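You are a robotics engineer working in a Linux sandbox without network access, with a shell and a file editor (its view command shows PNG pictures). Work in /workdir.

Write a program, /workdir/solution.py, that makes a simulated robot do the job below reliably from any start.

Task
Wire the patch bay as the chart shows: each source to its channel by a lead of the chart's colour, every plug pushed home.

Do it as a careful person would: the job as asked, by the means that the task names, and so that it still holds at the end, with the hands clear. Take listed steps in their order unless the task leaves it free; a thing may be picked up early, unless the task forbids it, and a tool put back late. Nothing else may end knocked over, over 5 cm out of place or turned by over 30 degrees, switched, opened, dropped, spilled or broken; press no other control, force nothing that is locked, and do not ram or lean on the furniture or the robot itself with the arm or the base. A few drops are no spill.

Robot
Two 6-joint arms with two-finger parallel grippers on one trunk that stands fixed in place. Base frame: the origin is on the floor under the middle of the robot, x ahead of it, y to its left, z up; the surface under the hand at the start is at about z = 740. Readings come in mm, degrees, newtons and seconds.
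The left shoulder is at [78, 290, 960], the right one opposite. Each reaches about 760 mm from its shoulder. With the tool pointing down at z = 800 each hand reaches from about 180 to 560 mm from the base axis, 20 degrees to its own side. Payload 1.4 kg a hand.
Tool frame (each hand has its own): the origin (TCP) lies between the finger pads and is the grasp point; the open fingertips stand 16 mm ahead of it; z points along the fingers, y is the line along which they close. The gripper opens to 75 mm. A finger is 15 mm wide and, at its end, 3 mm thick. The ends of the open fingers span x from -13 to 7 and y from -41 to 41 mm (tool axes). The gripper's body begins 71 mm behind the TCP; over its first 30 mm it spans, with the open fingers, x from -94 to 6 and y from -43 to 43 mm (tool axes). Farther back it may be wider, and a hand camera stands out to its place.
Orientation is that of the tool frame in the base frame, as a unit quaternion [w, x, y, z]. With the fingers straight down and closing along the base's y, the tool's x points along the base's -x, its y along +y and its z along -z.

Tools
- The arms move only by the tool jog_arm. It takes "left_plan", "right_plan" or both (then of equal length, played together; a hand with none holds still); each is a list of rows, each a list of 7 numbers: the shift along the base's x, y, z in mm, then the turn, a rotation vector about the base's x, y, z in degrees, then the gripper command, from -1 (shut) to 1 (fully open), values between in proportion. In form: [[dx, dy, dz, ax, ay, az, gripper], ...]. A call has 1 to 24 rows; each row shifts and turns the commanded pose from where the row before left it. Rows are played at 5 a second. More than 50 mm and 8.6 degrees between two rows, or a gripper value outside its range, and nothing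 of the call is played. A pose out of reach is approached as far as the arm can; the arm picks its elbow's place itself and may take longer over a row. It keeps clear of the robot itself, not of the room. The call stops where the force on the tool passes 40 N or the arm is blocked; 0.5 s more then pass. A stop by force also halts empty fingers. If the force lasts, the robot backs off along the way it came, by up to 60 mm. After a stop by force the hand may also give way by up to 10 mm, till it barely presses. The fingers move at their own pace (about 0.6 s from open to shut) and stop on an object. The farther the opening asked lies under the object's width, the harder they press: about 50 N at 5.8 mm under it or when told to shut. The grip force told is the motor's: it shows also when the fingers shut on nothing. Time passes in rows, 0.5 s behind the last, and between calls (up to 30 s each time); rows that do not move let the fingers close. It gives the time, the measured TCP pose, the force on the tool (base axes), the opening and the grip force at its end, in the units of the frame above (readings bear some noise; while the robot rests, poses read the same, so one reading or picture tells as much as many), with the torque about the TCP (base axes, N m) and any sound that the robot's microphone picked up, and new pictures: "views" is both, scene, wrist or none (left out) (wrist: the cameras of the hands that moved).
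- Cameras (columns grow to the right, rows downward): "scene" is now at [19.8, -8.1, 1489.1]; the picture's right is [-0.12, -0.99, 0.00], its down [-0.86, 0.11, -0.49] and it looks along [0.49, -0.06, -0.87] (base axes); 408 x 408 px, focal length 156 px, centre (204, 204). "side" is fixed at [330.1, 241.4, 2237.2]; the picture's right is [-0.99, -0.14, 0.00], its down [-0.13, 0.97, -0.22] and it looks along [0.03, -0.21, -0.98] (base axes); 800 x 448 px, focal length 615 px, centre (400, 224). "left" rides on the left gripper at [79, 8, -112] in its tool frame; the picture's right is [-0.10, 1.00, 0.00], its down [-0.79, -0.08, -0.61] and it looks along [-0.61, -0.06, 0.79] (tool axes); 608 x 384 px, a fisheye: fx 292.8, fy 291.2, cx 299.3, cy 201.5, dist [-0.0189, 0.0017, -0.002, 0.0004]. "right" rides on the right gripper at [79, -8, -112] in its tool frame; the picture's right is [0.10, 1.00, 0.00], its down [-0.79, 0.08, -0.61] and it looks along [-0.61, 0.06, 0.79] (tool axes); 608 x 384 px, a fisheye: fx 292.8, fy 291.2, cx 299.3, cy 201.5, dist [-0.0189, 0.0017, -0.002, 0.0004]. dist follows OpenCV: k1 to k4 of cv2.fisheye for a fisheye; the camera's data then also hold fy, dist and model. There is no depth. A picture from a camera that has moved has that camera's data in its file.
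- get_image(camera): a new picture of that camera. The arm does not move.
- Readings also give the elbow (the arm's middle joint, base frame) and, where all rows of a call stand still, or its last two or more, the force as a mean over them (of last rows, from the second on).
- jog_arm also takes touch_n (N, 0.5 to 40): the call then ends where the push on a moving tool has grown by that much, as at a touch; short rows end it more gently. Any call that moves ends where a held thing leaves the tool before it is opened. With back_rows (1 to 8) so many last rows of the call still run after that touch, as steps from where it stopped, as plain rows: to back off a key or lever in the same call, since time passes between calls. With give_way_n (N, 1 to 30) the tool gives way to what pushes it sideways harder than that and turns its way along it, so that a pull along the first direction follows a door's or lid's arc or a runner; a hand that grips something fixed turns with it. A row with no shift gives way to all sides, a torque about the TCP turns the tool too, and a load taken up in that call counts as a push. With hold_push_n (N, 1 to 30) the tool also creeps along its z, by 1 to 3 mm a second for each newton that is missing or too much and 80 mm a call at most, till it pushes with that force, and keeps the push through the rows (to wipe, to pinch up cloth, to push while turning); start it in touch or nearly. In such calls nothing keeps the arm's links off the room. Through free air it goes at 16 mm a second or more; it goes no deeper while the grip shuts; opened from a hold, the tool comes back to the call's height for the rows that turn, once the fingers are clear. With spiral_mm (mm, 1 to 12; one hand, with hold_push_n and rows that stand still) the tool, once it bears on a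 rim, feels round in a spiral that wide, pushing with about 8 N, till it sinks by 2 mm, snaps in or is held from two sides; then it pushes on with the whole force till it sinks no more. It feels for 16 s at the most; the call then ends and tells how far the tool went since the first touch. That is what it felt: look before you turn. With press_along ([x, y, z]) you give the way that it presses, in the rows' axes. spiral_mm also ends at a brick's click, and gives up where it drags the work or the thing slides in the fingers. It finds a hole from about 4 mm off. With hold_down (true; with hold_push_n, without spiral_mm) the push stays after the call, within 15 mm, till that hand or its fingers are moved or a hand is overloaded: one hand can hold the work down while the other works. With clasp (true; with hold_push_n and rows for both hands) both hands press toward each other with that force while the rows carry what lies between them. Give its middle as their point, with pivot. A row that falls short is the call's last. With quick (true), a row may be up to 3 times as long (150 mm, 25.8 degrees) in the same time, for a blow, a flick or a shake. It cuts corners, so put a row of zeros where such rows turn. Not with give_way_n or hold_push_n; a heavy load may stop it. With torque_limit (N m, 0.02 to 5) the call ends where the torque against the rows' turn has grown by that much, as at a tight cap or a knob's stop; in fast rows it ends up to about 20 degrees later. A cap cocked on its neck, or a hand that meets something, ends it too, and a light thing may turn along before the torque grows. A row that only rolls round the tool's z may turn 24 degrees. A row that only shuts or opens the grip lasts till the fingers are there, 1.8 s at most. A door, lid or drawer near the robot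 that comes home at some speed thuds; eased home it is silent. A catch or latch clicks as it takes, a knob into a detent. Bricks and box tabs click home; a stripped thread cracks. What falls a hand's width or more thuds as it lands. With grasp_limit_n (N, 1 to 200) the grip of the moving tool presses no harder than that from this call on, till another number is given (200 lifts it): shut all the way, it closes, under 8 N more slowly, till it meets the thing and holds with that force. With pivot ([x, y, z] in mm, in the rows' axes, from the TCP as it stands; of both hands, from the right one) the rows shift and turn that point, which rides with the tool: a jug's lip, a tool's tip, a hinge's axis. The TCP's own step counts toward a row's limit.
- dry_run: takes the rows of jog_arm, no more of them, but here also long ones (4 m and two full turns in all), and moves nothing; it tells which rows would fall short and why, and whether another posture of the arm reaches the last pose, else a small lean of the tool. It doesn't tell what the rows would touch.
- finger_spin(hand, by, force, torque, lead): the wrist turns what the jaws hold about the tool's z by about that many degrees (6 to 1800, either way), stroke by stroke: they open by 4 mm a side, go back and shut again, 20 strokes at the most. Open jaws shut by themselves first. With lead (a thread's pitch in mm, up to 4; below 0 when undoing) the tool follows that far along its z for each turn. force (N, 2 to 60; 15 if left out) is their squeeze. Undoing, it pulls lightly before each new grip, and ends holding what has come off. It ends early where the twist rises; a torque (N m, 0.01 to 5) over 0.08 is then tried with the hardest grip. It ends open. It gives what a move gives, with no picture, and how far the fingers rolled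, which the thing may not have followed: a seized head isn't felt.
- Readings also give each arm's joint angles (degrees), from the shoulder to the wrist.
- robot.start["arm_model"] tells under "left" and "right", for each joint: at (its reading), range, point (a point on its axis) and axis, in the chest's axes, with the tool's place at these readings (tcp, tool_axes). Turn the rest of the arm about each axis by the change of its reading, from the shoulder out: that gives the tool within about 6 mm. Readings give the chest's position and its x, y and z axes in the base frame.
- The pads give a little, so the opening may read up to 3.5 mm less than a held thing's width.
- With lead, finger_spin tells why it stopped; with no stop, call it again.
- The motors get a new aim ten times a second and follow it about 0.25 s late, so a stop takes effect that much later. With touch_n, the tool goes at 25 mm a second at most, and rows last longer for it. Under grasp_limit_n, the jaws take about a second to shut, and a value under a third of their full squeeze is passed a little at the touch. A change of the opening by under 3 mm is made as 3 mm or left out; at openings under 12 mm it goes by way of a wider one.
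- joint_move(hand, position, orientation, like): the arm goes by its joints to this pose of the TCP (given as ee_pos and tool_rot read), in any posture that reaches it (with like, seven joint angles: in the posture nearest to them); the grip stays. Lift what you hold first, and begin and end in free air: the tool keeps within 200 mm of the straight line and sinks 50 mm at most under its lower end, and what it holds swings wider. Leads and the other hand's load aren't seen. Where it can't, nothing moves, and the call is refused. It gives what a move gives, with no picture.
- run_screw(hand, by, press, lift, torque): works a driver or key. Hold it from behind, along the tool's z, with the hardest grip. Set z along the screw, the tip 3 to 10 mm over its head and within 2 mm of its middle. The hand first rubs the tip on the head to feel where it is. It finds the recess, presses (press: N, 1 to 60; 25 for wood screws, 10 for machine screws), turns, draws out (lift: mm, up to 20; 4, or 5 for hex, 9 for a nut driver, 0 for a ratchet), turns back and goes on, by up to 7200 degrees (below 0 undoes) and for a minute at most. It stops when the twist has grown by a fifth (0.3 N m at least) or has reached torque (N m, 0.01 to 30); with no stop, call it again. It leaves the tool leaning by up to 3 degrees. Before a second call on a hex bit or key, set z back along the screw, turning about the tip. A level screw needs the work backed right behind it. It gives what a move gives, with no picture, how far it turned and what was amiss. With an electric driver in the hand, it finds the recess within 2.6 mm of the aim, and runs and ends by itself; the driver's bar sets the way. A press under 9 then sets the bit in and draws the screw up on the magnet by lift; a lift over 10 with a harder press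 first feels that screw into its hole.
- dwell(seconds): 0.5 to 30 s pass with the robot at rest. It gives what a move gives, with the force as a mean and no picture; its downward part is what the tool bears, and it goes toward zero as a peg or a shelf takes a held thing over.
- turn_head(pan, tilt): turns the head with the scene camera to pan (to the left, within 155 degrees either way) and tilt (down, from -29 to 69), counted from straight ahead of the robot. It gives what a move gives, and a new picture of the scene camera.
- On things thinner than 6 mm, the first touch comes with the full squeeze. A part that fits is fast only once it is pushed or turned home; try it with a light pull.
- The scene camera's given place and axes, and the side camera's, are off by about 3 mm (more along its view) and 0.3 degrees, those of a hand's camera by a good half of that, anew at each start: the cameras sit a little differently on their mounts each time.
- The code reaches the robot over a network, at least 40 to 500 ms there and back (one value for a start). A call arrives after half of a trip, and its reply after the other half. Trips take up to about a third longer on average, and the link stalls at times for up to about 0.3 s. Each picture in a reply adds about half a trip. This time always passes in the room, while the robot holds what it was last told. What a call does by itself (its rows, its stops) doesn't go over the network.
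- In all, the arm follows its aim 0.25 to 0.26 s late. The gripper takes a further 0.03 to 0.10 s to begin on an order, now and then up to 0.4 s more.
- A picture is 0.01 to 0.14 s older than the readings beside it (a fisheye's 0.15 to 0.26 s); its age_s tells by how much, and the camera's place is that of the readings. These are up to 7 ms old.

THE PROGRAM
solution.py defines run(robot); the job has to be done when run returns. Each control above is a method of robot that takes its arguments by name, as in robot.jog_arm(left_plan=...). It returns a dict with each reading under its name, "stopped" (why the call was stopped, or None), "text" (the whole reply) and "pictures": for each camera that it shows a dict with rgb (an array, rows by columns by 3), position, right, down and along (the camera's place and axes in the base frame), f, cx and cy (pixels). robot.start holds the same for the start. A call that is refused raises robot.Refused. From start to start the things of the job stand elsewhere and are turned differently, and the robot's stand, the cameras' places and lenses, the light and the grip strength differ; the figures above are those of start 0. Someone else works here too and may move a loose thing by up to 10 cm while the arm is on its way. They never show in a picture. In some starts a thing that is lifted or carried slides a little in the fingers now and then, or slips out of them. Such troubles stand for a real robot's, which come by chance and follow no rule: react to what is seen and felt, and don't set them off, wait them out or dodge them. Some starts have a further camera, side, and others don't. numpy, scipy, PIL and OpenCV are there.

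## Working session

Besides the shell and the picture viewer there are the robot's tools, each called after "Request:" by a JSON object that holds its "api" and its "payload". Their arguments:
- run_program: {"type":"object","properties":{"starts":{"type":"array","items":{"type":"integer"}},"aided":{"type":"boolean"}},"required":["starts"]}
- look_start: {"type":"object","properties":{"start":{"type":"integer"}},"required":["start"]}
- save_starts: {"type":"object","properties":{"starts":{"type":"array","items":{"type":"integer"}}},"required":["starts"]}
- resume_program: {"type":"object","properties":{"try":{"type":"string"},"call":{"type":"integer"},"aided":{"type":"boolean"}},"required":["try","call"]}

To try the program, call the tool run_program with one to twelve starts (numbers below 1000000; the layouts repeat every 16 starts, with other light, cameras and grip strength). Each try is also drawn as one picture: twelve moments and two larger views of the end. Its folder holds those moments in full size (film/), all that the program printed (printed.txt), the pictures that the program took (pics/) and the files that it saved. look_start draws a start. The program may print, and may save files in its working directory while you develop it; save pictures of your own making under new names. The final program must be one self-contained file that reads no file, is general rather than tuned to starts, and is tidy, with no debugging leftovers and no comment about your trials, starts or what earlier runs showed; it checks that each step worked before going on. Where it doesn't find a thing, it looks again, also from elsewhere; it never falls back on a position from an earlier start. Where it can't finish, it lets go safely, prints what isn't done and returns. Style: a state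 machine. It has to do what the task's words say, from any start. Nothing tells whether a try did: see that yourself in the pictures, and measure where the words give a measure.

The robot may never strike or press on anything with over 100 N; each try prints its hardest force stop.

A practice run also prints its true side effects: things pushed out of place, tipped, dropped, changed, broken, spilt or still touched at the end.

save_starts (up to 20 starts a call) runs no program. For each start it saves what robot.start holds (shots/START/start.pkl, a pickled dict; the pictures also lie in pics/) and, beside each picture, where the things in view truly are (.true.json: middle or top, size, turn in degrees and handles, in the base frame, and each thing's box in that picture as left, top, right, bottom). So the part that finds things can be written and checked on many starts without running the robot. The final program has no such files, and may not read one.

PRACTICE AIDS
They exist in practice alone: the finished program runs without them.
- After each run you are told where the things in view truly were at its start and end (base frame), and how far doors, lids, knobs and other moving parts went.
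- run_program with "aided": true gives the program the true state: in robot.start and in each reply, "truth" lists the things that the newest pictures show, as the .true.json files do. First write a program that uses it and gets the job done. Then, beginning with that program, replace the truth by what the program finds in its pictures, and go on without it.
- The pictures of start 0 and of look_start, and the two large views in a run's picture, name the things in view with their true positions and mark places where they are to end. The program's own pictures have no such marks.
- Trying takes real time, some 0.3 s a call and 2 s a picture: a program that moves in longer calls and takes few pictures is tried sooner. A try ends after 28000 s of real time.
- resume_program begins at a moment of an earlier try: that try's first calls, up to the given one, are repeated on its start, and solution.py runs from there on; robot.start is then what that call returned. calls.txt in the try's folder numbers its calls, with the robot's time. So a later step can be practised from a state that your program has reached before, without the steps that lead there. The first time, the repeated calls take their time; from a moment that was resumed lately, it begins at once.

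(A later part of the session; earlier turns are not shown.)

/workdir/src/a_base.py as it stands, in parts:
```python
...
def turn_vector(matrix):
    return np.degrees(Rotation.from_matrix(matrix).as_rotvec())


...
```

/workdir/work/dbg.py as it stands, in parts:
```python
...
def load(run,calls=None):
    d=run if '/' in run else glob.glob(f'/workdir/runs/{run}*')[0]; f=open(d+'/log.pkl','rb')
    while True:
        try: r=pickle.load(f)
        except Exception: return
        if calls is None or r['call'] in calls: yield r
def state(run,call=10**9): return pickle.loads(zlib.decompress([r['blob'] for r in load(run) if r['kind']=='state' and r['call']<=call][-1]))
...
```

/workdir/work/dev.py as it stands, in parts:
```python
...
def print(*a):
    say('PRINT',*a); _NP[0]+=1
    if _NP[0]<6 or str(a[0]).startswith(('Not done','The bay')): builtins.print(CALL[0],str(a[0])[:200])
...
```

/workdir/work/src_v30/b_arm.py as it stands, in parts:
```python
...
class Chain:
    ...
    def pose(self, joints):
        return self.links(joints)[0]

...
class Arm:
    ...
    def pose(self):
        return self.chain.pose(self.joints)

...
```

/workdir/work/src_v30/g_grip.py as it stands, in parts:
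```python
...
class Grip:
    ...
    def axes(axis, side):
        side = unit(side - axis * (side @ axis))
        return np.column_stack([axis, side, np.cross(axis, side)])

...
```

```bash
cd /workdir && cat work/dev.py work/mk.py work/ed.py work/t93.py work/sum.py; ls runs | tail -15
```

```text
# ===== development harness =====
import pickle,time,sys,types,base64,zlib,traceback,builtins
np.set_printoptions(precision=1,suppress=True,linewidth=220)
_F=open('out.txt','w'); LOG=[]; CALL=[0]; NOW=[0.0]; _LF=open('log.pkl','wb')
_T0=time.time(); CAP=[4200,30]
def say(*a): _F.write('[%d %.0fs] '%(CALL[0],NOW[0])+' '.join(map(str,a))+'\n'); _F.flush()
_NP=[0]
def print(*a):
    say('PRINT',*a); _NP[0]+=1
    if _NP[0]<6 or str(a[0]).startswith(('Not done','The bay')): builtins.print(CALL[0],str(a[0])[:200])
_m=types.ModuleType('sol'); sys.modules['sol']=_m
def _pack(v):
    d=dict(v.__dict__); d['rgb']=cv2.imencode('.jpg',v.rgb,[cv2.IMWRITE_JPEG_QUALITY,97,cv2.IMWRITE_JPEG_SAMPLING_FACTOR,cv2.IMWRITE_JPEG_SAMPLING_FACTOR_444])[1].tobytes()
    d['layers']={'clear':cv2.imencode('.png',v.layers['clear'].astype(np.uint8))[1].tobytes()}; return d
def _unpack(v,d):
    v.__dict__.update(d); v.rgb=cv2.imdecode(np.frombuffer(d['rgb'],np.uint8),1); v.layers={'clear':cv2.imdecode(np.frombuffer(d['layers']['clear'],np.uint8),0).astype(np.float32)}
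View.__getstate__=_pack; View.__setstate__=_unpack
Arm.__getstate__=lambda s:{k:v for k,v in s.__dict__.items() if k!='robot'}
for _k,_v in list(globals().items()):
    if isinstance(_v,type) and (_v.__module__==__name__ or _k in('State','Wire','Hold','Move','Stance')): _v.__module__='sol'; setattr(_m,_k,_v)
def record(kind,**k): pickle.dump(dict(k,kind=kind,call=CALL[0],t=NOW[0]),_LF); _LF.flush()
_take=Arm.take; _send=Arm.send; SENDER=[None]
def send(s,*a): SENDER[0]=s; return _send(s,*a)
Arm.send=send
_ra=Arm.restate_aim
def restate_aim(s): SENDER[0]=s; a=s.adrift; c=s.cut_short; n=CALL[0]; _ra(s); a and say('SYNC',s.hand,c,'refused'*(n==CALL[0]))
Arm.restate_aim=restate_aim
def take(s,reply):
    aim=s.aim; _take(s,reply)
    if s is not SENDER[0]: return
    CALL[0]+=1; NOW[0]=reply['t']
    who=[f.name for f in traceback.extract_stack()[:-1] if f.name not in ('play','run','<module>','take','wrapped','send','_run_code','_run_module_as_main')][-4:]
    F=reply.get(s.hand+'_mean force',reply[s.hand+'_wrist_force'])
    extra=[l for l in reply['text'].split('\n') if l.split(':')[0] not in reply or 'sound' in l or 'reach' in l]
    pic=s.hand in reply['pictures']
    say(' ',s.hand[0],'/'.join(who),s.pose.origin,angles_of(s.pose.axes),'lag',aim-s.reading,'F',F,'w',s.width,'PIC'*pic,reply['stopped'] or '',extra or '')
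    record('call',hand=s.hand,who=who,aim=aim,reading=s.reading,pose=s.pose,F=F,width=s.width,view=s.view if pic else None,mount=s.mount,truth=reply.get('truth'))
Arm.take=take
def snapshot(obj): record('state',blob=zlib.compress(pickle.dumps(obj)))

def _wrap(cls,name,f):
    old=getattr(cls,name)
    def wrapped(self,*a,**k):
        r=old(self,*a,**k); f(self,r,*a); return r
    setattr(cls,name,wrapped)
def hs(p):
    q=p.moved(PLUGGING_GRIPS[0].tool); return '%s pitch %.1f yaw %.1f q %.2f'%(q.centre,np.degrees(np.arcsin(q.axis[2])),q.yaw,p.quality)
def ls(l): return l.colour[0]+('' if l.jack is None else '@%d'%l.jack)+'/'.join('(%d,%d,%d)'%(*p.centre[:2],p.yaw) for p in l.plugs)
_wrap(Fitter,'tip_place',lambda s,r,arm,j:say('TIP',j,r,'held',hs(arm.held),'dir',100*(s.seen_bay.axes.T@arm.pose.axes@arm.held.axis)[1:],'bay',s.seen_bay([0,0,50]),'%.1f'%yaw_of(s.seen_bay.axes[:,0])))
_wrap(Fitter,'pick',lambda s,r,arm,p,g,*a:say('PICKED',p.colour,p.centre,round(p.yaw),(g.tilt,g.roll,g.swing),'w',arm.width,hs(arm.held),'bite %.1f'%bite(arm.held)))
_wrap(Fitter,'depth_seen',lambda s,r,v,j,c:say('DEPTH',j,r))
_wrap(Cell,'note',lambda s,r,v:say('LEADS',' '.join(map(ls,s.leads))))

def jn(j): return 'UL'[j//9]+str(j%9+1)
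def bp(s,p): return '(%d,%d,%d)'%(*s.bay.inverse(p.centre)[:2],wrap(p.yaw-yaw_of(s.bay.axes[:,0])))
def _state(name):
    old=getattr(Job,name)
    def wrapped(s):
        if name in('plan_state','unplug_state','enter_state','check_state','inspect_state','recover_state','search_state'): snapshot(s)
        if name=='plan_state' and (NOW[0]>CAP[0] or s.setbacks>CAP[1]): say('CAPPED'); return State.FINISH
        t=time.process_time(); say('STATE',name); r=old(s)
        if name=='plan_state' and r is State.PICK:
            m=s.current; h=m.hold
            say('MOVE',jn(m.stance.jack)+m.stance.arm.hand[0]+'%+d'%m.stance.roll,h.arm.hand,m.lead.colour,'SHIFT'*s.shifting,'from',bp(s,h.plug),'grip',(h.grip.tilt,h.grip.roll,h.grip.swing),'cost %.1f'%h.cost,'land '+bp(s,m.landing) if m.landing else '','cpu %.1f'%(time.process_time()-t))
        if name=='read_chart_state': say('CHART',s.chart,s.bay.origin,yaw_of(s.bay.axes[:,0]))
        return r
    setattr(Job,name,wrapped)
for _n in [n for n in dir(Job) if n.endswith('_state')]: _state(_n)
_wrap(Job,'find_mate_state',lambda s,r:say('MATE',jn(s.lone_jack),r.name,[bp(s,l.plugs[0]) for l in s.leads if l.jack==s.lone_jack]))
_fh=Fitter.fit_held
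def _fit_held(arm):
    r=_fh(arm)
    if traceback.extract_stack()[-2].name=='pick': say('BOTTOM',hs(r),'slid %.1f'%((r.centre-arm.gripped.centre)@arm.gripped.axis))
    return r
Fitter.fit_held=staticmethod(_fit_held)
def run(robot):
    try:
        if 'RESUME' in globals():
            job=pickle.loads(zlib.decompress(base64.b64decode(RESUME)))
            for a in job.arms: a.robot=robot
        else: job=Job(robot)
        job.run(); say('END bay',job.bay.origin,job.seen_bay.origin,'setbacks',job.setbacks,'real',time.time()-_T0,'cpu',time.process_time(),time.ctime(_T0)); snapshot(job)
    except Exception: say('CRASH',traceback.format_exc()[-1500:]); builtins.print('CRASH')
_bl=Planner.best_layout; LAID=[None]
def best_layout(s,*a):
    r=_bl(s,*a); LAID[0]=r[1]; return r
Planner.best_layout=best_layout
def _laid(s,r):
    laid=LAID[0]; seen=[p for l in s.leads if l.colour==laid.colour for p in l.plugs]; g=s.current.hold.grip
    say('LAID',s.arm.hand[0],(g.tilt,g.roll,int(g.swing)),'bend %d'%wrap(laid.plugs[-1].yaw-laid.plugs[0].yaw-180),*[bp(s,p)+'>'+(bp(s,min(seen,key=p.gap)) if seen else '()') for p in laid.plugs])
_wrap(Job,'shift_state',_laid)
import sys,pickle,glob,base64
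s=''.join(open(f).read() for f in sorted(glob.glob('/workdir/src/[a-y]_*.py')))
s+=open('/workdir/work/dev.py').read()
for f in sys.argv[1:]:
    if ':' in f:
        name,call=f.split(':'); g={}; exec(open('/workdir/work/dbg.py').read(),g)
        r=[r for r in g['load'](name) if r['kind']=='state' and r['call']<=int(call)][-1]; print('resume at call',r['call'])
        s+='\nRESUME=%r\nCALL[0]=%d\n'%(base64.b64encode(r['blob']),r['call'])
    else: s+=open(f).read()
open('/workdir/solution.py','w').write(s); print('built',len(s))
def sub(f,a,b,n=1):
    s=open(f).read(); assert s.count(a)>=1,(f,a); open(f,'w').write(s.replace(a,b,n))
def between(f,a,b,new):
    s=open(f).read(); i=s.index(a); j=s.index(b,i) if b else len(s); open(f,'w').write(s[:i]+new+s[j:])
A,B,C,D,E_,F,G,H,I,J,K=['/workdir/src/'+n+'.py' for n in 'a_base b_arm c_plug d_bay e_table f_chart g_grip h_cell i_fitter j_plan k_job'.split()]
exec(open('/workdir/work/dbg.py').read())
for r in load('030_start806'):
    if r['kind']=='state' and r['call'] in (529,580):
        job=pickle.loads(zlib.decompress(r['blob']))
        halves=[l for l in job.leads if l.jack is not None]
        if not halves: continue
        lead=halves[0]; plug=lead.plugs[0]; print(r['call'],job.bay.inverse(plug.centre),plug.yaw,job.bay.origin,sorted(job.filled))
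        move=job.second_move(lead); print(move.stance[1].hand,move.stance[2:],move.hold.cost)
        for arm in job.arms:
            res=[]
            for g in PLAIN_GRIPS:
                pose=g.on(plug); res.append((min(arm.room(pose),arm.room(job.hover(pose))+2),job.hand_clearance(pose),g.tilt,g.roll,g.swing))
            res=np.array(res); ok=res[res[:,0]>2]
            print(arm.hand,len(ok)); print(ok[np.argsort(-ok[:,1])[:5]])
            print(job.best_hold(arm,plug,PLAIN_GRIPS,job.surroundings(plug)).cost)
        print(job.hold_for_shift(move).cost)
import sys,re,glob
# compact story of runs: sum.py 020 [start...]
for d in sorted(glob.glob('/workdir/runs/%s_*'%sys.argv[1]),key=lambda d:int(d.split('start')[-1])):
    if len(sys.argv)>2 and d.split('start')[-1] not in sys.argv[2:]: continue
    out=[]; st=None; tips=[]; insp=False
    try: L=open(d+'/out.txt').read().split('\n')
    except Exception: print(d,'no log'); continue
    def flush():
        global tips
        if tips: out.append(('e%d'%len(tips)) if st=='enter_state' else 's'+'/'.join(tips))
        tips=[]
    for l in L:
        m=re.match(r'\[(\d+) (\d+)s\] (\S+) ?(.*)',l)
        if not m: continue
        c,t,k,r=m.groups()
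        if k=='STATE':
            flush(); st=r
            if r=='inspect_state': out.append('\n  INSPECT')
            if r=='unplug_state': out.append('UNPLUG')
            if r=='search_state' and len(out)>1: out.append('SEARCH')
        elif k=='MOVE':
            w=r.split(); g=re.search(r'grip \((.*?)\)',r)[1].replace(' ','').replace('42.0,','').replace('.0','')
            land=re.search(r'land (\S+)',r)
            out.append('%s[%s] %s%s %s%s%s'%('\n  ' if land else '',c,w[0],' SHIFT'+w[1][0] if 'SHIFT' in r else '',re.search(r'from (\S+)',r)[1],'' if g=='0,0' else 'g'+g,'>'+land[1] if land else ''))
        elif k=='PICKED':
            w=re.search(r'\[([^\]]*)\] pitch (\S+).*bite (\S+)',r); x=float(w[1].split()[0])
            if abs(x)>5 or abs(float(w[2]))>6 or float(w[3])<4.5: out.append('held(x%.0f p%s b%s)'%(x,w[2],w[3]))
        elif k=='BOTTOM':
            x=float(r.split()[-1]); q=float(r.split()[-3])
            if abs(x)>5.5 or q<0.5: out.append('bot(%.0f q%.1f)'%(x,q))
        elif k=='TIP': tips.append('%.0f'%float(r.split('[')[1].split()[0]))
        elif k=='DEPTH':
            if st!='inspect_state': out.append('D'+('-' if 'None' in r else '%.0f'%float(r.split()[1])))
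            elif 'None' not in r and float(r.split()[1])<28: out.append('%s:%.0f'%(r.split()[0],float(r.split()[1])))
        elif k=='MATE': out.append('mate'+(''.join(re.findall(r'\(.*?\)',r)) or 'NONE'))
        elif k=='PRINT': flush(); out.append('!!%s:%s!!'%(c,r[:110] if r.startswith(('Not','The')) else r[:70]))
        elif k in('CRASH','CAPPED'): out.append(k)
        elif k=='END': out.append('END t=%s real=%s'%(t,re.search(r'real (\d+)',r)[1]))
    print('==',d.split('/')[-1],' '.join(out))
029_start1
029_start2
029_start650
030_start802
030_start803
030_start804
030_start805
030_start806
030_start807
030_start808
030_start810
030_start811
030_start813
030_start814
030_start815
```

```bash
cd /workdir && awk -F'[[ ]' '$2>=152 && $2<=172' runs/030_start813/out.txt | cut -c1-330; echo; awk -F'[[ ]' '$2>=474 && $2<=492' runs/030_start804/out.txt | cut -c1-330; grep -c "short by" runs/030_start*/out.txt
```

```text
[152 469s]   r step_aside/travel/move/follow [ 297.7 -477.2 1006.4] [-15.   14.6  -0.1] lag [-0.7  1.4 -1.7  1.3 -1.1 -1.4] F [-3.4, 2.5, -2.7] w 21.2   
[153 473s]   l pick_state/travel/move/follow [407.2 324.6 909.1] [-76.8  39.9  12.4] lag [ 0.2  0.8 -0.5  0.6 -1.2 -1.5] F [-2.3, -0.4, -0.2] w 48.5   
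[154 477s]   l pick_state/travel/move/follow [638.7 313.1 801.2] [-82.3  42.5  13.8] lag [ 0.4  1.6 -0.5 -0.2  0.9  0.2] F [-0.22, 0.6, 1.22] w 48.5 PIC  
[155 480s]   l pick_state/pick/shut_at/settle [631.  321.5 772.1] [-81.2  41.8  14.7] lag [ 0.3  1.6 -0.3  0.1 -1.   0.1] F [0.9, 0.0, 2.2] w 48.5   
[156 482s]   l pick_state/pick/shut_at/settle [624.2 321.1 773.3] [-82.1  41.8  13.6] lag [ 0.3  1.9 -0.5 -0.2 -1.3  0.3] F [-3.9, 0.2, 1.5] w 48.5   
[157 484s]   l pick/shut_at/move/follow [623.  320.8 763.1] [-81.4  43.2  12.8] lag [-0.1  2.4  0.3 -1.9 -0.3 -1.1] F [-8.5, -2.4, 4.6] w 48.5   
[158 485s]   l pick_state/pick/shut_at/press [627.7 318.1 765.5] [-83.2  43.7  15.1] lag [0.1 2.6 0.7 0.1 1.5 0.3] F [-6.8, -1.3, 4.2] w 48.3   
[159 487s]   l pick_state/pick/shut_at/grip [621.9 316.7 762.7] [-82.6  44.1  13. ] lag [ 0.1  2.1  1.1 -0.8  1.7  0.1] F [-2.6, 0.05, 4.21] w 12.0 PIC  
[159 487s] BOTTOM [-13.8  -0.2  -5.2] pitch -1.4 yaw -0.4 q 0.86 slid -12.2
[160 489s]   l pick_state/pick/grip [632.6 319.2 767.4] [-82.7  44.1  16.1] lag [0.2 2.5 0.9 0.9 1.9 0.2] F [0.68, -0.15, 0.93] w 48.7   ["left hand out of reach, approached as far as the arm can: row 1 (row 1: the arm can't take that pose from this posture; short by 0.0 mm and 3.0 degrees)"]
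[161 491s]   l pick_state/pick/follow [626.8 319.5 787.7] [-81.9  42.1  12.2] lag [ 0.2 -2.9  6.4 -4.6  0.6 -1. ] F [-7.2, -1.5, -0.1] w 48.9   
[162 493s]   l pick_state/pick/shut_at/settle [621.4 331.7 768.3] [-82.2  42.   11.2] lag [-0.5 -1.3  6.1 -5.5  0.5 -0.7] F [-0.6, -0.7, 1.5] w 48.9   
[163 495s]   l pick/shut_at/move/follow [621.9 334.  762.5] [-81.9  43.1  12.3] lag [-0.2 -2.4  6.2 -6.6 -0.4 -0.5] F [6.7, 2.8, 2.6] w 48.9   
[164 496s]   l pick_state/pick/shut_at/press [624.7 333.  762.1] [-83.4  43.3  13. ] lag [ 0.2 -1.2  6.4 -4.1 -0.1  0.2] F [-7.2, -1.4, 2.7] w 48.7   
[165 498s]   l pick_state/pick/shut_at/grip [620.9 332.4 759.9] [-83.4  43.6  12.1] lag [ 0.2 -1.4  6.3 -4.9  0.   0.3] F [-8.38, -2.34, 1.93] w 12.0 PIC  
[165 498s] BOTTOM [ 8.5 -0.9 -5.1] pitch -0.9 yaw -2.1 q 0.83 slid 10.1
[166 500s]   l pick_state/pick/grip [629.  333.3 763. ] [-83.8  43.4  14.3] lag [ 0.2 -1.5  6.9 -3.4  0.   0.5] F [-3.49, -0.69, 2.0] w 48.7   
[167 502s]   l pick_state/pick/follow [623.4 332.3 764.6] [-82.3  42.6  11.8] lag [ 0.4 -5.6  8.7 -6.5  1.   0.6] F [9.0, 2.9, -1.4] w 48.9   
[168 504s]   l pick_state/pick/shut_at/settle [622.9 325.2 768.2] [-81.8  41.9  11.8] lag [-0.3 -2.1  5.9 -5.4 -1.5 -0.9] F [1.6, 0.7, 0.6] w 48.9   
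[169 506s]   l pick/shut_at/move/follow [631.6 324.1 772.7] [-82.7  42.1  14.4] lag [ 0.4 -1.9  7.4 -6.5 -1.2 -0.4] F [0.9, -0.3, 2.3] w 48.9   
[170 507s]   l pick_state/pick/shut_at/press [628.  321.6 764.7] [-82.7  42.8  12.5] lag [ 0.3 -1.6  5.8 -4.2  0.8 -0.6] F [-10.0, -1.5, 1.2] w 48.9   
[171 509s]   l pick_state/pick/shut_at/grip [627.4 321.9 764.9] [-83.   42.5  12.3] lag [ 0.3 -1.9  6.6 -5.1  0.6 -0.4] F [-0.86, 0.06, 1.27] w 11.3 PIC  
[171 509s] BOTTOM [ 0.9 -0.7 -9. ] pitch 1.3 yaw -2.7 q 0.85 slid 2.6
[172 511s]   l pick_state/pick/follow/feel_way [622.6 312.8 789.9] [-82.2  42.2  10.6] lag [ 0.4 -5.5  8.3 -7.1  0.6  0.5] F [6.88, 2.28, -1.39] w 11.3 PIC  
[172 511s] PICKED yellow [630.6 310.2 747.3] -122 (42.0, 14, 40) w 11.3 [ 2.8 -0.8 -9.5] pitch 1.7 yaw -2.8 q 0.85 bite -2.5
[172 511s] PRINT PICK: the yellow plug sits badly in the fingers
[172 511s] STATE recover_state

[474 1297s]   l step_aside/travel/move/follow [ 299.9  482.1 1010.3] [15.4 15.  -0. ] lag [-0.2  1.3 -1.   0.7 -0.7 -0.6] F [-2.8, -2.8, -2.6] w 21.6   
[475 1300s]   r pick_state/travel/move/follow [ 472.8 -456.9  905.8] [52.8 34.9 -7.3] lag [ 0.2  1.4 -0.9  1.  -1.1 -1.6] F [-5.7, 3.0, -1.0] w 36.1   
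[476 1303s]   r pick_state/travel/move/follow [ 612.1 -456.8  804.6] [53.5 35.5 -7.4] lag [ 0.6  1.9 -0.4  0.   0.8  0.8] F [-0.1, -0.35, 1.88] w 36.1 PIC  
[477 1306s]   r pick_state/pick/shut_at/settle [ 614.9 -459.1  779.4] [53.2 35.3 -7.9] lag [-0.4  2.4 -0.7  0.1 -0.7 -0.7] F [0.5, 0.8, 1.9] w 36.1   
[478 1307s]   r pick/shut_at/move/follow [ 615.4 -458.7  762.6] [53.4 36.  -7.7] lag [-0.2  3.1 -1.5  0.1 -0.2 -0.6] F [-10.6, 5.0, 4.0] w 36.1   
[479 1308s]   r pick_state/pick/shut_at/press [ 617.7 -457.6  763.6] [53.5 37.2 -7.7] lag [-0.2  2.9  0.8  0.5  1.3 -0.6] F [-4.1, 1.2, 5.2] w 36.1   
[480 1311s]   r pick_state/pick/shut_at/grip [ 608.4 -452.7  760.9] [53.8 36.9 -5.2] lag [-0.2  2.8  0.9 -1.   1.7 -0.5] F [-3.62, 2.28, 5.51] w 12.1 PIC  
[480 1311s] BOTTOM [-5.5  3.1 -3.4] pitch 6.5 yaw -0.4 q 0.64 slid -6.1
[481 1313s]   r pick_state/pick/grip [ 619.3 -456.1  765.6] [53.9 37.7 -8. ] lag [-0.3  3.   0.9  0.6  1.8 -0.4] F [1.24, -0.75, 0.25] w 36.3   ["right hand out of reach, approached as far as the arm can: row 1 (row 1: the arm can't take that pose from this posture; short by 0.0 mm and 3.0 degrees)"]
[482 1314s]   r pick_state/pick/follow [ 618.3 -455.7  803.1] [53.4 35.5 -6.8] lag [ 0.3 -1.7  6.  -4.9  0.9  0.4] F [-8.1, 3.2, 0.6] w 36.3   
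[483 1317s]   r pick_state/pick/shut_at/settle [ 600.  -460.7  762. ] [53.5 34.  -3. ] lag [-0.3 -1.5  6.  -6.2 -0.7  0.8] F [-8.0, 3.6, 2.5] w 36.3   
[484 1319s]   r pick_state/pick/shut_at/settle [ 608.1 -461.7  774. ] [53.2 34.6 -5.4] lag [-0.4 -1.7  6.3 -5.6 -0.7  0.6] F [2.9, -1.0, 2.0] w 36.3   
[485 1321s]   r pick/shut_at/move/follow [ 611.8 -463.6  769.9] [53.3 35.  -6.4] lag [-0.4 -2.1  7.1 -6.5 -0.5 -0.9] F [3.2, -1.2, 0.4] w 36.3   
[486 1322s]   r pick_state/pick/shut_at/press [ 609.3 -457.5  763.7] [55.6 35.4 -5.6] lag [ 0.1 -0.5  3.8 -3.2  0.9  0.4] F [-9.0, 4.9, 1.0] w 36.3   
[487 1324s]   r pick_state/pick/shut_at/grip [ 607.9 -456.8  763.4] [55.9 35.2 -5. ] lag [ 0.1 -1.2  5.4 -4.8  0.9  0.5] F [-9.16, 4.18, 0.95] w 11.9 PIC  
[487 1324s] BOTTOM [ 3.2  3.3 -4.3] pitch 8.5 yaw 0.1 q 0.62 slid 2.4
[488 1326s]   r pick_state/pick/follow/feel_way [ 598.5 -446.1  780.3] [53.7 33.9 -0.5] lag [ 0.5 -6.3  8.  -6.   1.1  0.6] F [0.03, -0.28, -2.81] w 11.9 PIC  
[488 1326s] PICKED red [ 621.3 -449.4  748.2] 73 (35, -7, -20.0) w 11.9 [ 2.1  3.3 -3.9] pitch 8.2 yaw 0.2 q 0.65 bite 1.4
[488 1326s] STATE shift_state
[489 1332s]   r carry/move/follow/feel_way [ 601.2 -451.7  836. ] [51.9 34.  -1.2] lag [-0.1 -5.7 13.4 -8.1 -0.6  0.6] F [-3.3, 2.1, 0.4] w 11.9   ["right hand out of reach, approached as far as the arm can: row 2 (row 2: the arm can't take that pose from this posture; short by 12.0 mm and 1.0 degrees)"]
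[489 1332s] PRINT SHIFT: the right arm: the arm can't take that pose from this posture
[489 1332s] STATE recover_state
[490 1333s]   r recover_state/relax [ 598.3 -454.4  845.9] [49.7 35.  -0.1] lag [ 0.5  1.6 -1.5 -0.1  0.1 -0.1] F [-3.1, -0.6, 0.7] w 11.9   
[491 1334s]   r recover_state/relax [ 598.1 -453.4  846.4] [49.8 34.8 -0.7] lag [-0.   3.5 -7.   3.1 -0.  -0.1] F [0.5, 0.1, -0.3] w 11.9   
[492 1337s]   r drop_gently/put_down/move/follow [ 585.6 -463.3  767.5] [38.3 34.5  1.3] lag [-0.2  1.5  0.9 -2.1  1.2  0. ] F [0.2, 0.2, 1.9] w 11.9   
runs/030_start802/out.txt:0
runs/030_start803/out.txt:0
runs/030_start804/out.txt:3
runs/030_start805/out.txt:1
runs/030_start806/out.txt:1
runs/030_start807/out.txt:1
runs/030_start808/out.txt:0
runs/030_start810/out.txt:0
runs/030_start811/out.txt:1
runs/030_start813/out.txt:4
runs/030_start814/out.txt:0
runs/030_start815/out.txt:0
```

```bash
cd /workdir && cat work/dbg.py | head -40; grep -h "short by 0.0 mm" runs/02[5-9]_*/out.txt runs/030_*/out.txt | awk '{print $4}' | sort | uniq -c; grep "short by 0.0 mm" runs/02[5-9]_*/out.txt runs/030_*/out.txt | cut -c1-70
```

```text
import sys,pickle,glob,time,types,zlib,os
src=''.join(open(f).read() for f in sorted(glob.glob('/workdir/src/[a-y]_*.py')))
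exec(compile(src,'sol','exec'))
np.set_printoptions(precision=2,suppress=True,linewidth=200)
_m=types.ModuleType('sol'); sys.modules['sol']=_m; _m.__dict__.update(globals())
def _unpack(v,d):
    v.__dict__.update(d); v.rgb=cv2.imdecode(np.frombuffer(d['rgb'],np.uint8),1); v.layers={'clear':cv2.imdecode(np.frombuffer(d['layers']['clear'],np.uint8),0).astype(np.float32)}
View.__setstate__=_unpack
def load(run,calls=None):
    d=run if '/' in run else glob.glob(f'/workdir/runs/{run}*')[0]; f=open(d+'/log.pkl','rb')
    while True:
        try: r=pickle.load(f)
        except Exception: return
        if calls is None or r['call'] in calls: yield r
def state(run,call=10**9): return pickle.loads(zlib.decompress([r['blob'] for r in load(run) if r['kind']=='state' and r['call']<=call][-1]))
def qmat(q): return Rotation.from_quat([q[1],q[2],q[3],q[0]]).as_matrix()
def draw(view,plug,size=50,k=5,label=None):
    uv,n,w=plug_edges(view,plug.centre,plug.axis,14); c=np.round(view.project(plug.centre)).astype(int)
    big=cv2.copyMakeBorder(view.rgb,200,200,200,200,0); c=np.clip(c,-100,[700,480])
    im=cv2.resize(big[200+c[1]-size:200+c[1]+size,200+c[0]-size:200+c[0]+size],None,fx=k,fy=k,interpolation=cv2.INTER_CUBIC)
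    im=(255*(im/255.)**0.7).astype(np.uint8)
    pin,_=outline(view.camera.origin,plug.centre,plug.axis,(17,47),(3.2,3.2),6)
    for p,ww in list(zip(uv,w))+[(p,-1) for p in view.project(pin)]:
        if ww: cv2.circle(im,tuple(np.round((p-c+size+0.5)*k-0.5).astype(int).tolist()),1,(0,255,0) if ww>0 else (255,0,255),-1)
    im=im[::-1,::-1].copy()
    if label: cv2.putText(im,label,(3,14),0,0.5,(0,255,255),1)
    return im
def upright_pic(view,label='',k=1.0):
    im=cv2.resize(view.rgb[::-1,::-1],None,fx=k,fy=k,interpolation=cv2.INTER_AREA if k<1 else cv2.INTER_CUBIC); cv2.putText(im,str(label),(3,16),0,0.55,(0,255,255),2); return im
def sheet(ims,cols,name='/workdir/work/m.png'):
    ims=list(ims)
    while len(ims)%cols: ims.append(np.zeros_like(ims[0]))
    cv2.imwrite(name,np.vstack([np.hstack(ims[i:i+cols]) for i in range(0,len(ims),cols)])[...,::-1])
     20 pick_state/pick/grip
      1 pick_state/pick/shut_at/grip
runs/025_start480/out.txt:[713 1858s]   r pick_state/pick/grip [370.4 
runs/025_start480/out.txt:[735 1908s]   r pick_state/pick/grip [374.4 
runs/025_start484/out.txt:[507 1356s]   r pick_state/pick/grip [ 493.3
runs/025_start484/out.txt:[518 1382s]   r pick_state/pick/grip [ 493.7
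runs/025_start484/out.txt:[630 1643s]   r pick_state/pick/grip [385.5 
runs/025_start484/out.txt:[808 2086s]   r pick_state/pick/grip [359.3 
runs/025_start488/out.txt:[161 472s]   l pick_state/pick/grip [380.5 1
runs/025_start492/out.txt:[640 1726s]   l pick_state/pick/grip [ 275.9
runs/025_start492/out.txt:[656 1768s]   l pick_state/pick/grip [ 273. 
runs/026_start0/out.txt:[63 199s]   r pick_state/pick/grip [ 609.2 -42
runs/026_start0/out.txt:[69 209s]   r pick_state/pick/shut_at/grip [ 6
runs/027_start12/out.txt:[26 100s]   l pick_state/pick/grip [394.5 286
runs/027_start5/out.txt:[268 823s]   l pick_state/pick/grip [ 453.7 -2
runs/028_start652/out.txt:[655 1812s]   l pick_state/pick/grip [ 306.9
runs/030_start804/out.txt:[301 834s]   r pick_state/pick/grip [368.6  
runs/030_start804/out.txt:[481 1313s]   r pick_state/pick/grip [ 619.3
runs/030_start805/out.txt:[413 1254s]   l pick_state/pick/grip [486.5 
runs/030_start806/out.txt:[662 1806s]   r pick_state/pick/grip [ 663.5
runs/030_start807/out.txt:[739 2200s]   l pick_state/pick/grip [ 320.7
runs/030_start811/out.txt:[455 1210s]   l pick_state/pick/grip [343.9 
runs/030_start813/out.txt:[160 489s]   l pick_state/pick/grip [632.6 3
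```

```bash
cd /workdir && cat > work/t96.py <<'E'
exec(open('/workdir/work/dbg.py').read())
for run,c in (('030_start804',301),('030_start804',481),('030_start805',413),('030_start806',662),('030_start807',739),('030_start811',455),('030_start813',160),('028_start652',655)):
    job=state(run,100); rs={r['call']:r for r in load(run,range(c-6,c+4)) if r['kind']=='call'}
    arm=job.left if rs[c]['hand']=='left' else job.right; ch=arm.chain
    print(run,c)
    for k in range(c-5,c+3):
        r=rs[k]; a,b=ch.pose(r['aim']),ch.pose(r['reading'])
        print('  ',k,r['who'][-1][:7],'aim-read',a.origin-b.origin,turn_vector(a.axes@b.axes.T),'joints',r['aim'] if k==c else '')
E
timeout 500 python3 work/t96.py
```

```text
030_start804 301
   296 follow aim-read [-5.21 -0.58 -9.49] [-0.29  0.52  0.98] joints 
   297 settle aim-read [-1.77 -4.31 -9.47] [-0.4   0.45  0.49] joints 
   298 follow aim-read [ -3.29  -3.56 -15.58] [-0.25  1.47 -0.35] joints 
   299 press aim-read [ -8.8  -11.93 -19.4 ] [-2.68  2.12 -1.03] joints 
   300 grip aim-read [-11.7  -10.63 -19.6 ] [-2.32  2.61 -0.46] joints 
   301 grip aim-read [ -9.4  -11.93 -20.9 ] [-2.81  2.04 -0.97] joints [ 43.26  38.64 121.39 -19.34  76.43 -13.77]
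   302 follow aim-read [ 8.27  3.51 14.34] [ 0.54 -1.18  0.71] joints 
   303 settle aim-read [ 0.98 -5.95 -9.26] [-0.6   0.41  0.04] joints 
030_start804 481
   476 follow aim-read [ -2.59   4.98 -16.4 ] [ 0.12  1.9  -0.29] joints 
   477 settle aim-read [ -4.55  -0.11 -18.67] [0.96 1.11 0.44] joints 
   478 follow aim-read [ -3.87  -0.66 -22.11] [0.46 1.25 0.31] joints 
   479 press aim-read [-17.03   0.27 -33.76] [ 0.14  4.1  -0.11] joints 
   480 grip aim-read [-11.73  -3.03 -31.86] [-0.75  2.82 -0.27] joints 
   481 grip aim-read [-18.53  -1.13 -35.76] [-0.13  4.56 -0.45] joints [-21.71  74.35  45.68  44.71  58.02 -73.49]
   482 follow aim-read [ -1.95   1.   -11.48] [-0.81 -0.16 -0.37] joints 
   483 settle aim-read [  0.12  -0.83 -11.09] [ 0.3  -1.43 -0.75] joints 
030_start805 413
   408 settle aim-read [ -5.73   3.01 -14.49] [ 0.6   1.27 -0.33] joints 
   409 settle aim-read [ -6.69   2.08 -15.23] [ 0.44  1.41 -0.25] joints 
   410 follow aim-read [ -4.7   -7.41 -16.61] [-1.83  1.12 -0.38] joints 
   411 press aim-read [ -9.66  -4.37 -19.04] [-0.22  2.04 -0.77] joints 
   412 grip aim-read [-13.46  -5.07 -18.64] [-0.54  3.12 -0.58] joints 
   413 grip aim-read [ -7.96  -3.87 -20.14] [ 0.1   1.61 -0.86] joints [-14.97  52.7   88.89  40.91  49.05 -89.14]
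   414 follow aim-read [ 1.86 -0.4   7.43] [ 0.63  0.71 -0.58] joints 
   415 settle aim-read [ -5.41  -2.03 -12.7 ] [-0.13  3.    0.37] joints 
030_start806 662
   657 follow aim-read [ -1.94   3.94 -16.23] [ 0.38  1.28 -0.31] joints 
   658 settle aim-read [ -0.79   6.13 -12.92] [0.72 0.08 0.82] joints 
   659 follow aim-read [ -5.06   2.81 -17.12] [ 1.34  0.64 -0.11] joints 
   660 press aim-read [-12.4    4.61 -26.83] [ 0.61  3.32 -0.51] joints 
   661 grip aim-read [-12.2    3.31 -26.03] [ 0.54  3.05 -0.54] joints 
   662 grip aim-read [-14.1    5.81 -28.43] [ 0.87  3.73 -0.4 ] joints [-23.63  76.91  42.73  23.84  66.36 -34.31]
   663 follow aim-read [0.5  2.5  2.01] [-0.91 -0.41  0.19] joints 
   664 settle aim-read [ -1.88   7.08 -10.24] [ 0.94 -0.13  0.11] joints 
030_start807 739
   734 follow aim-read [ -5.73   1.56 -17.51] [ 0.96  0.54 -1.45] joints 
   735 settle aim-read [ -7.87   1.76 -18.28] [ 0.78  1.61 -0.29] joints 
   736 follow aim-read [  0.63   8.   -21.52] [1.66 1.21 0.77] joints 
   737 press aim-read [ -5.32  16.51 -32.75] [ 4.28  0.92 -0.3 ] joints 
   738 grip aim-read [ -7.42  14.91 -32.65] [ 3.99  1.54 -0.55] joints 
   739 grip aim-read [ -8.02  16.71 -35.15] [ 4.37  1.64 -0.66] joints [68.64 67.65 61.52 10.41 98.21 12.5 ]
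   740 follow aim-read [ 8.52 -2.75 25.86] [-1.38 -1.79  0.41] joints 
   741 settle aim-read [  3.86   6.54 -18.98] [ 1.27 -0.39  0.24] joints 
030_start811 455
   450 follow aim-read [-1.2   2.95 -7.7 ] [ 1.16 -0.14 -0.08] joints 
   451 settle aim-read [-6.8   0.71 -9.38] [0.19 1.19 0.24] joints 
   452 follow aim-read [  1.25  -0.56 -11.22] [-0.69  0.52  0.36] joints 
   453 press aim-read [ -7.89   1.73 -14.45] [-0.29  1.81  0.75] joints 
   454 grip aim-read [-10.99   5.33 -13.75] [0.66 2.6  0.42] joints 
   455 grip aim-read [-10.89   4.23 -14.95] [0.38 2.59 0.47] joints [ 52.4   47.06  98.98  47.43 127.81 108.31]
   456 follow aim-read [0.26 0.44 8.94] [ 0.2  -1.39  0.06] joints 
   457 settle aim-read [ -7.26   1.47 -10.35] [ 0.51  1.03 -0.  ] joints 
030_start813 160
   155 settle aim-read [ -4.13  -6.6  -12.04] [-1.22  1.3  -0.49] joints 
   156 settle aim-read [ -3.02  -6.9  -13.27] [-1.47  1.18 -0.39] joints 
   157 follow aim-read [ -2.36  -0.23 -22.08] [-0.19  0.08 -0.68] joints 
   158 press aim-read [-13.19   0.6  -29.78] [0.85 3.74 0.37] joints 
   159 grip aim-read [-10.69   1.4  -27.68] [1.22 2.82 0.26] joints 
   160 grip aim-read [-17.09   0.1  -31.58] [1.11 4.69 0.28] joints [ -9.24  73.19  48.52  48.88  44.89 -91.77]
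   161 follow aim-read [-2.27 -0.64 -2.4 ] [ 1.02 -1.72 -0.77] joints 
   162 settle aim-read [ -3.     5.33 -14.88] [ 0.81 -1.09  0.08] joints 
028_start652 655
   650 settle aim-read [ -2.66   2.51 -17.64] [2.23 0.65 0.12] joints 
   651 settle aim-read [ -0.45   7.8  -24.34] [2.46 0.45 0.58] joints 
   652 follow aim-read [ -9.11   3.12 -22.57] [1.66 1.33 0.59] joints 
   653 press aim-read [ -7.67  17.5  -35.41] [4.78 1.5  0.37] joints 
   654 grip aim-read [ -4.97  18.6  -35.41] [4.84 1.26 0.63] joints 
   655 grip aim-read [ -7.07  18.6  -37.21] [4.92 1.59 0.53] joints [66.22 60.25 77.79  2.57 90.55  1.39]
   656 follow aim-read [-2.51 -5.   17.22] [-1.6  -0.77 -0.63] joints 
   657 settle aim-read [ -4.41   4.47 -20.57] [ 0.93  0.41 -0.4 ] joints 
```

```bash
cd /workdir && timeout 500 python3 work/t93.py; python3 work/sum.py 030 806 | tail -8 | cut -c1-1500; grep -n "unplug\|UNPLUG" runs/030_start806/out.txt | cut -c1-260
```

```text
529 [ -55.83 -153.1     6.89] -71.89866120508297 [ 502.63 -200.97  740.  ] [1, 3, 4, 5, 6, 11, 12, 13, 14, 15, 16]
right (8, 0, frozenset()) 7.0
right 457
[[ 13.4   -0.19  20.    28.   -30.  ]
 [ 25.54  -0.33  20.    28.   -20.  ]
 [  3.18  -0.6    5.    -7.   -50.  ]
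 [ 23.27  -0.84  48.    28.     0.  ]
 [ 34.41  -0.99  48.    -7.   130.  ]]
inf
left 0
[]
inf
inf
580 [ -48.39 -139.82    7.12] -57.53691639326817 [ 502.63 -200.97  740.  ] [1, 3, 4, 5, 6, 11, 12, 13, 14, 15, 16]
right (8, 0, frozenset()) 35.0
right 450
[[ 22.66  -0.57  48.    -7.    50.  ]
 [ 22.32  -1.27  48.     0.    50.  ]
 [ 35.12  -1.39  35.    -7.    50.  ]
 [ 26.71  -1.51  48.   -14.    40.  ]
 [ 29.    -1.66  48.   -21.    40.  ]]
inf
left 0
[]
inf
inf
  [453] L7r+47 SHIFTl (163,321,-106)g48,7,30>(-89,-287,-61) held(x-1 p-10.6 b3.1) 
  [483] L7r+47 (-95,414,80)>(-89,-287,-61) e6 s23/32/32 D30 D31 mate(-55,-153,-74) mate(-52,-160,-69) mate(-52,-155,-71) mate(-57,-159,-68) mate(-58,-160,-69) mate(-56,-154,-69) mate(-57,-159,-69) UNPLUG s31 !!548:UNPLUG: the right arm: stopped in row 13 (right hand): the held thing !! D29 D28 D30 mate(-48,-139,-60) mate(-49,-145,-59) mate(-47,-139,-61) mate(-51,-145,-59) mate(-53,-144,-61) 
  [584] U8r+0 (-22,384,37)>(-89,-331,-61) e3 s23/28/33/34 D29 D31 mate(-114,-281,-63) [624] L9r+0 (-114,-281,-63) e5 s26/32/32 D29 
  [656] U3r+0 (149,-321,15)g-7,0>(-89,287,62) bot(-6 q0.8) bot(7 q0.7) held(x9 p2.2 b4.4) !!669:PICK: the red plug sits badly in the fingers!! 
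  [685] U3r+0 (92,-330,-30)>(-89,287,62) e3 s30/33/33 D30 mate(-105,236,61) [721] L1l+0 (-105,236,61)g0,-20 e4 s23/33/34 D31 
  [752] L2l-47 (63,287,-93)>(-89,331,62) e3 s28/32/32 D31 D30 mate(-123,298,72) [788] U1r+47 (-123,298,72) e4 s28/35 D30 D31 mate(-53,-137,-65) mate(-47,-145,-62) mate(-53,-137,-64) mate(-47,-145,-62) mate(-48,-139,124) mate(-52,-138,-62) UNPLUG 
  INSPECT D29 D29 D31 
  INSPECT !!868:Not done: source 9 lacks its yellow plug!! END t=2371 real=3889
839:[535 1446s] STATE unplug_state
842:[538 1458s]   r unplug_state/regrip/reach_for/settle [ 494.4 -328.8  804.4] [ 7.8 42.9 46.9] lag [ 0.8  1.5  1.5 -2.9  1.2  1.9] F [-0.14, -1.25, 2.18] w 24.1 PIC  
843:[539 1461s]   r unplug_state/regrip/reach_for/settle [ 486.7 -307.1  785.4] [ 8.3 43.8 47. ] lag [ 1.4  1.8  1.2 -1.8  1.2  1.3] F [-1.5, -3.1, 3.8] w 23.8   
844:[540 1463s]   r unplug_state/regrip/grip [ 486.5 -306.2  784.7] [ 8.  43.5 47.1] lag [ 1.3  1.7  1.  -1.5  1.1  0.9] F [-1.93, -2.75, 3.62] w 12.2 PIC  
848:[543 1472s]   l unplug_state/pull/hold_bay/press [555.3 -79.8 853.1] [-62.6  41.2   1.7] lag [ 0.   8.5  5.9 12.6  3.4 -0. ] F [-4.8, 1.8, 20.9] w 0.0   
849:[544 1475s]   r unplug_state/pull/press [ 488.1 -310.8  785. ] [ 8.8 45.4 44.1] lag [-0.1 -0.   1.2  5.4 -5.5  1.4] F [7.7, 4.1, -6.2] w 12.2   
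850:[545 1479s]   r unplug_state/pull/press [ 486.1 -310.5  784.7] [10.2 46.2 42.1] lag [-0.7 -0.4  2.4  7.1 -7.7  2.2] F [14.2, 6.5, -9.4] w 12.2   
851:[546 1483s]   r unplug_state/pull/press [ 484.1 -310.4  784.7] [11.8 47.4 40.3] lag [-0.9 -0.6  2.9 10.2 -9.2  2.1] F [18.1, 6.1, -12.1] w 12.2   
852:[547 1487s]   r unplug_state/pull/press [ 476.  -308.8  784.4] [13.  47.3 39.9] lag [ -0.7  -0.6   3.3  11.1 -10.1   2.3] F [20.4, 6.5, -11.5] w 12.2   
853:[548 1490s]   r unplug_state/pull/press [ 405.5 -275.7  792.9] [ 4.3 32.9 55.6] lag [ 0.5  1.5 -2.2  5.1 -3.2 -0.7] F [-0.5, 0.0, 0.4] w 0.0  stopped in row 13 (right hand): the held thing left the tool; the commanded pose is now the measured one 
854:[548 1490s] PRINT UNPLUG: the right arm: stopped in row 13 (right hand): the held thing left the tool; the commanded pose is now the measured one
1334:[828 2236s] STATE unplug_state
```

```bash
cd /workdir && python3 work/sum.py 030 804 807 | grep -n "L5\|L2\|INSPECT" | cut -c1-700; grep -h "sound" runs/030_start80[47]/out.txt | sed 's/.*\[\(.*sound.*\)/\1/' | cut -c1-100 | sort | uniq -c | sort -rn | head
```

```text
4:  [157] L5l-47 (-65,345,-91)>(-106,200,62) e3 s23/28/31/31 D29 D28 !!204:SHOVE: the left arm: stopped in row 14 (left hand): the force on the t!! D28 !!219:REGRIP: the yellow plug doesn't show between the fingers!! D28 !!236:SHOVE: the left arm: stopped in row 4 (left hand): the held thing left!! D28 !!251:REGRIP: the left arm: stopped in row 1 (left hand): the force on the t!! D28 !!271:SHOVE: the left arm: stopped in row 14 (left hand): the force on the t!! D28 !!286:REGRIP: the yellow plug doesn't show between the fingers!! D28 mate(-112,167,67) [292] U7r+0 (-112,167,67) bot(-10 q0.5) bot(-1 q0.4) held(x6 p2.0 b4.4) e3 s23/33/32 D31 
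7:  [473] L2l-47 SHIFTr (123,-316,73)g35,-7,-20>(-89,332,62) bot(-6 q0.6) held(x2 p8.2 b1.4) !!489:SHIFT: the right arm: the arm can't take that pose from this posture!! 
8:  [505] L2l-47 SHIFTr (103,-322,40)g35,0,0>(-89,332,62) held(x-1 p6.9 b4.7) 
9:  [534] L2l-47 (-142,359,28)>(-89,332,62) e5 s25/35/35 D33 D31 mate(-94,302,55) [571] U1l+0 (-94,302,55) e3 s28/35 D31 
14:  INSPECT 13:27 13:27 !!871:The bay is wired as the chart shows.!! END t=2374 real=3907
18:  [157] L5l-47 (-29,292,-112)g0,20>(-123,-104,-60) bot(6 q0.8) held(x0 p-0.2 b4.3) e4 s25/28/31/32 D30 D28 !!210:SHOVE: the left arm: stopped in row 14 (left hand): the held thing lef!! D28 !!224:REGRIP: the left arm: stopped in row 8 (left hand): the force on the t!! D28 D31 D30 mate(-141,-132,-72) [261] U7l+0 (-141,-132,-72) held(x-2 p1.5 b3.7) e5 s34/32 D31 
26:  [702] L2l-47 SHIFTr (145,-291,133)g20,-14,-30>(-90,332,62) held(x-0 p23.6 b1.2) 
27:  [728] L2l-47 (-150,-239,-53)>(-90,332,62) bot(6 q0.8) e3 s25/28/34 D30 D29 mate(-76,205,88) [774] U1l+0 (-76,205,88)g-14,-30 bot(-4 q0.4) held(x-5 p-3.2 b0.3) !!781:PICK: the red plug sits badly in the fingers!! mate(-101,252,55) [792] U1l+0 (-101,252,55) e3 s26/32/35 D31 
28:  INSPECT !!834:The bay is wired as the chart shows.!! END t=2470 real=3879
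```

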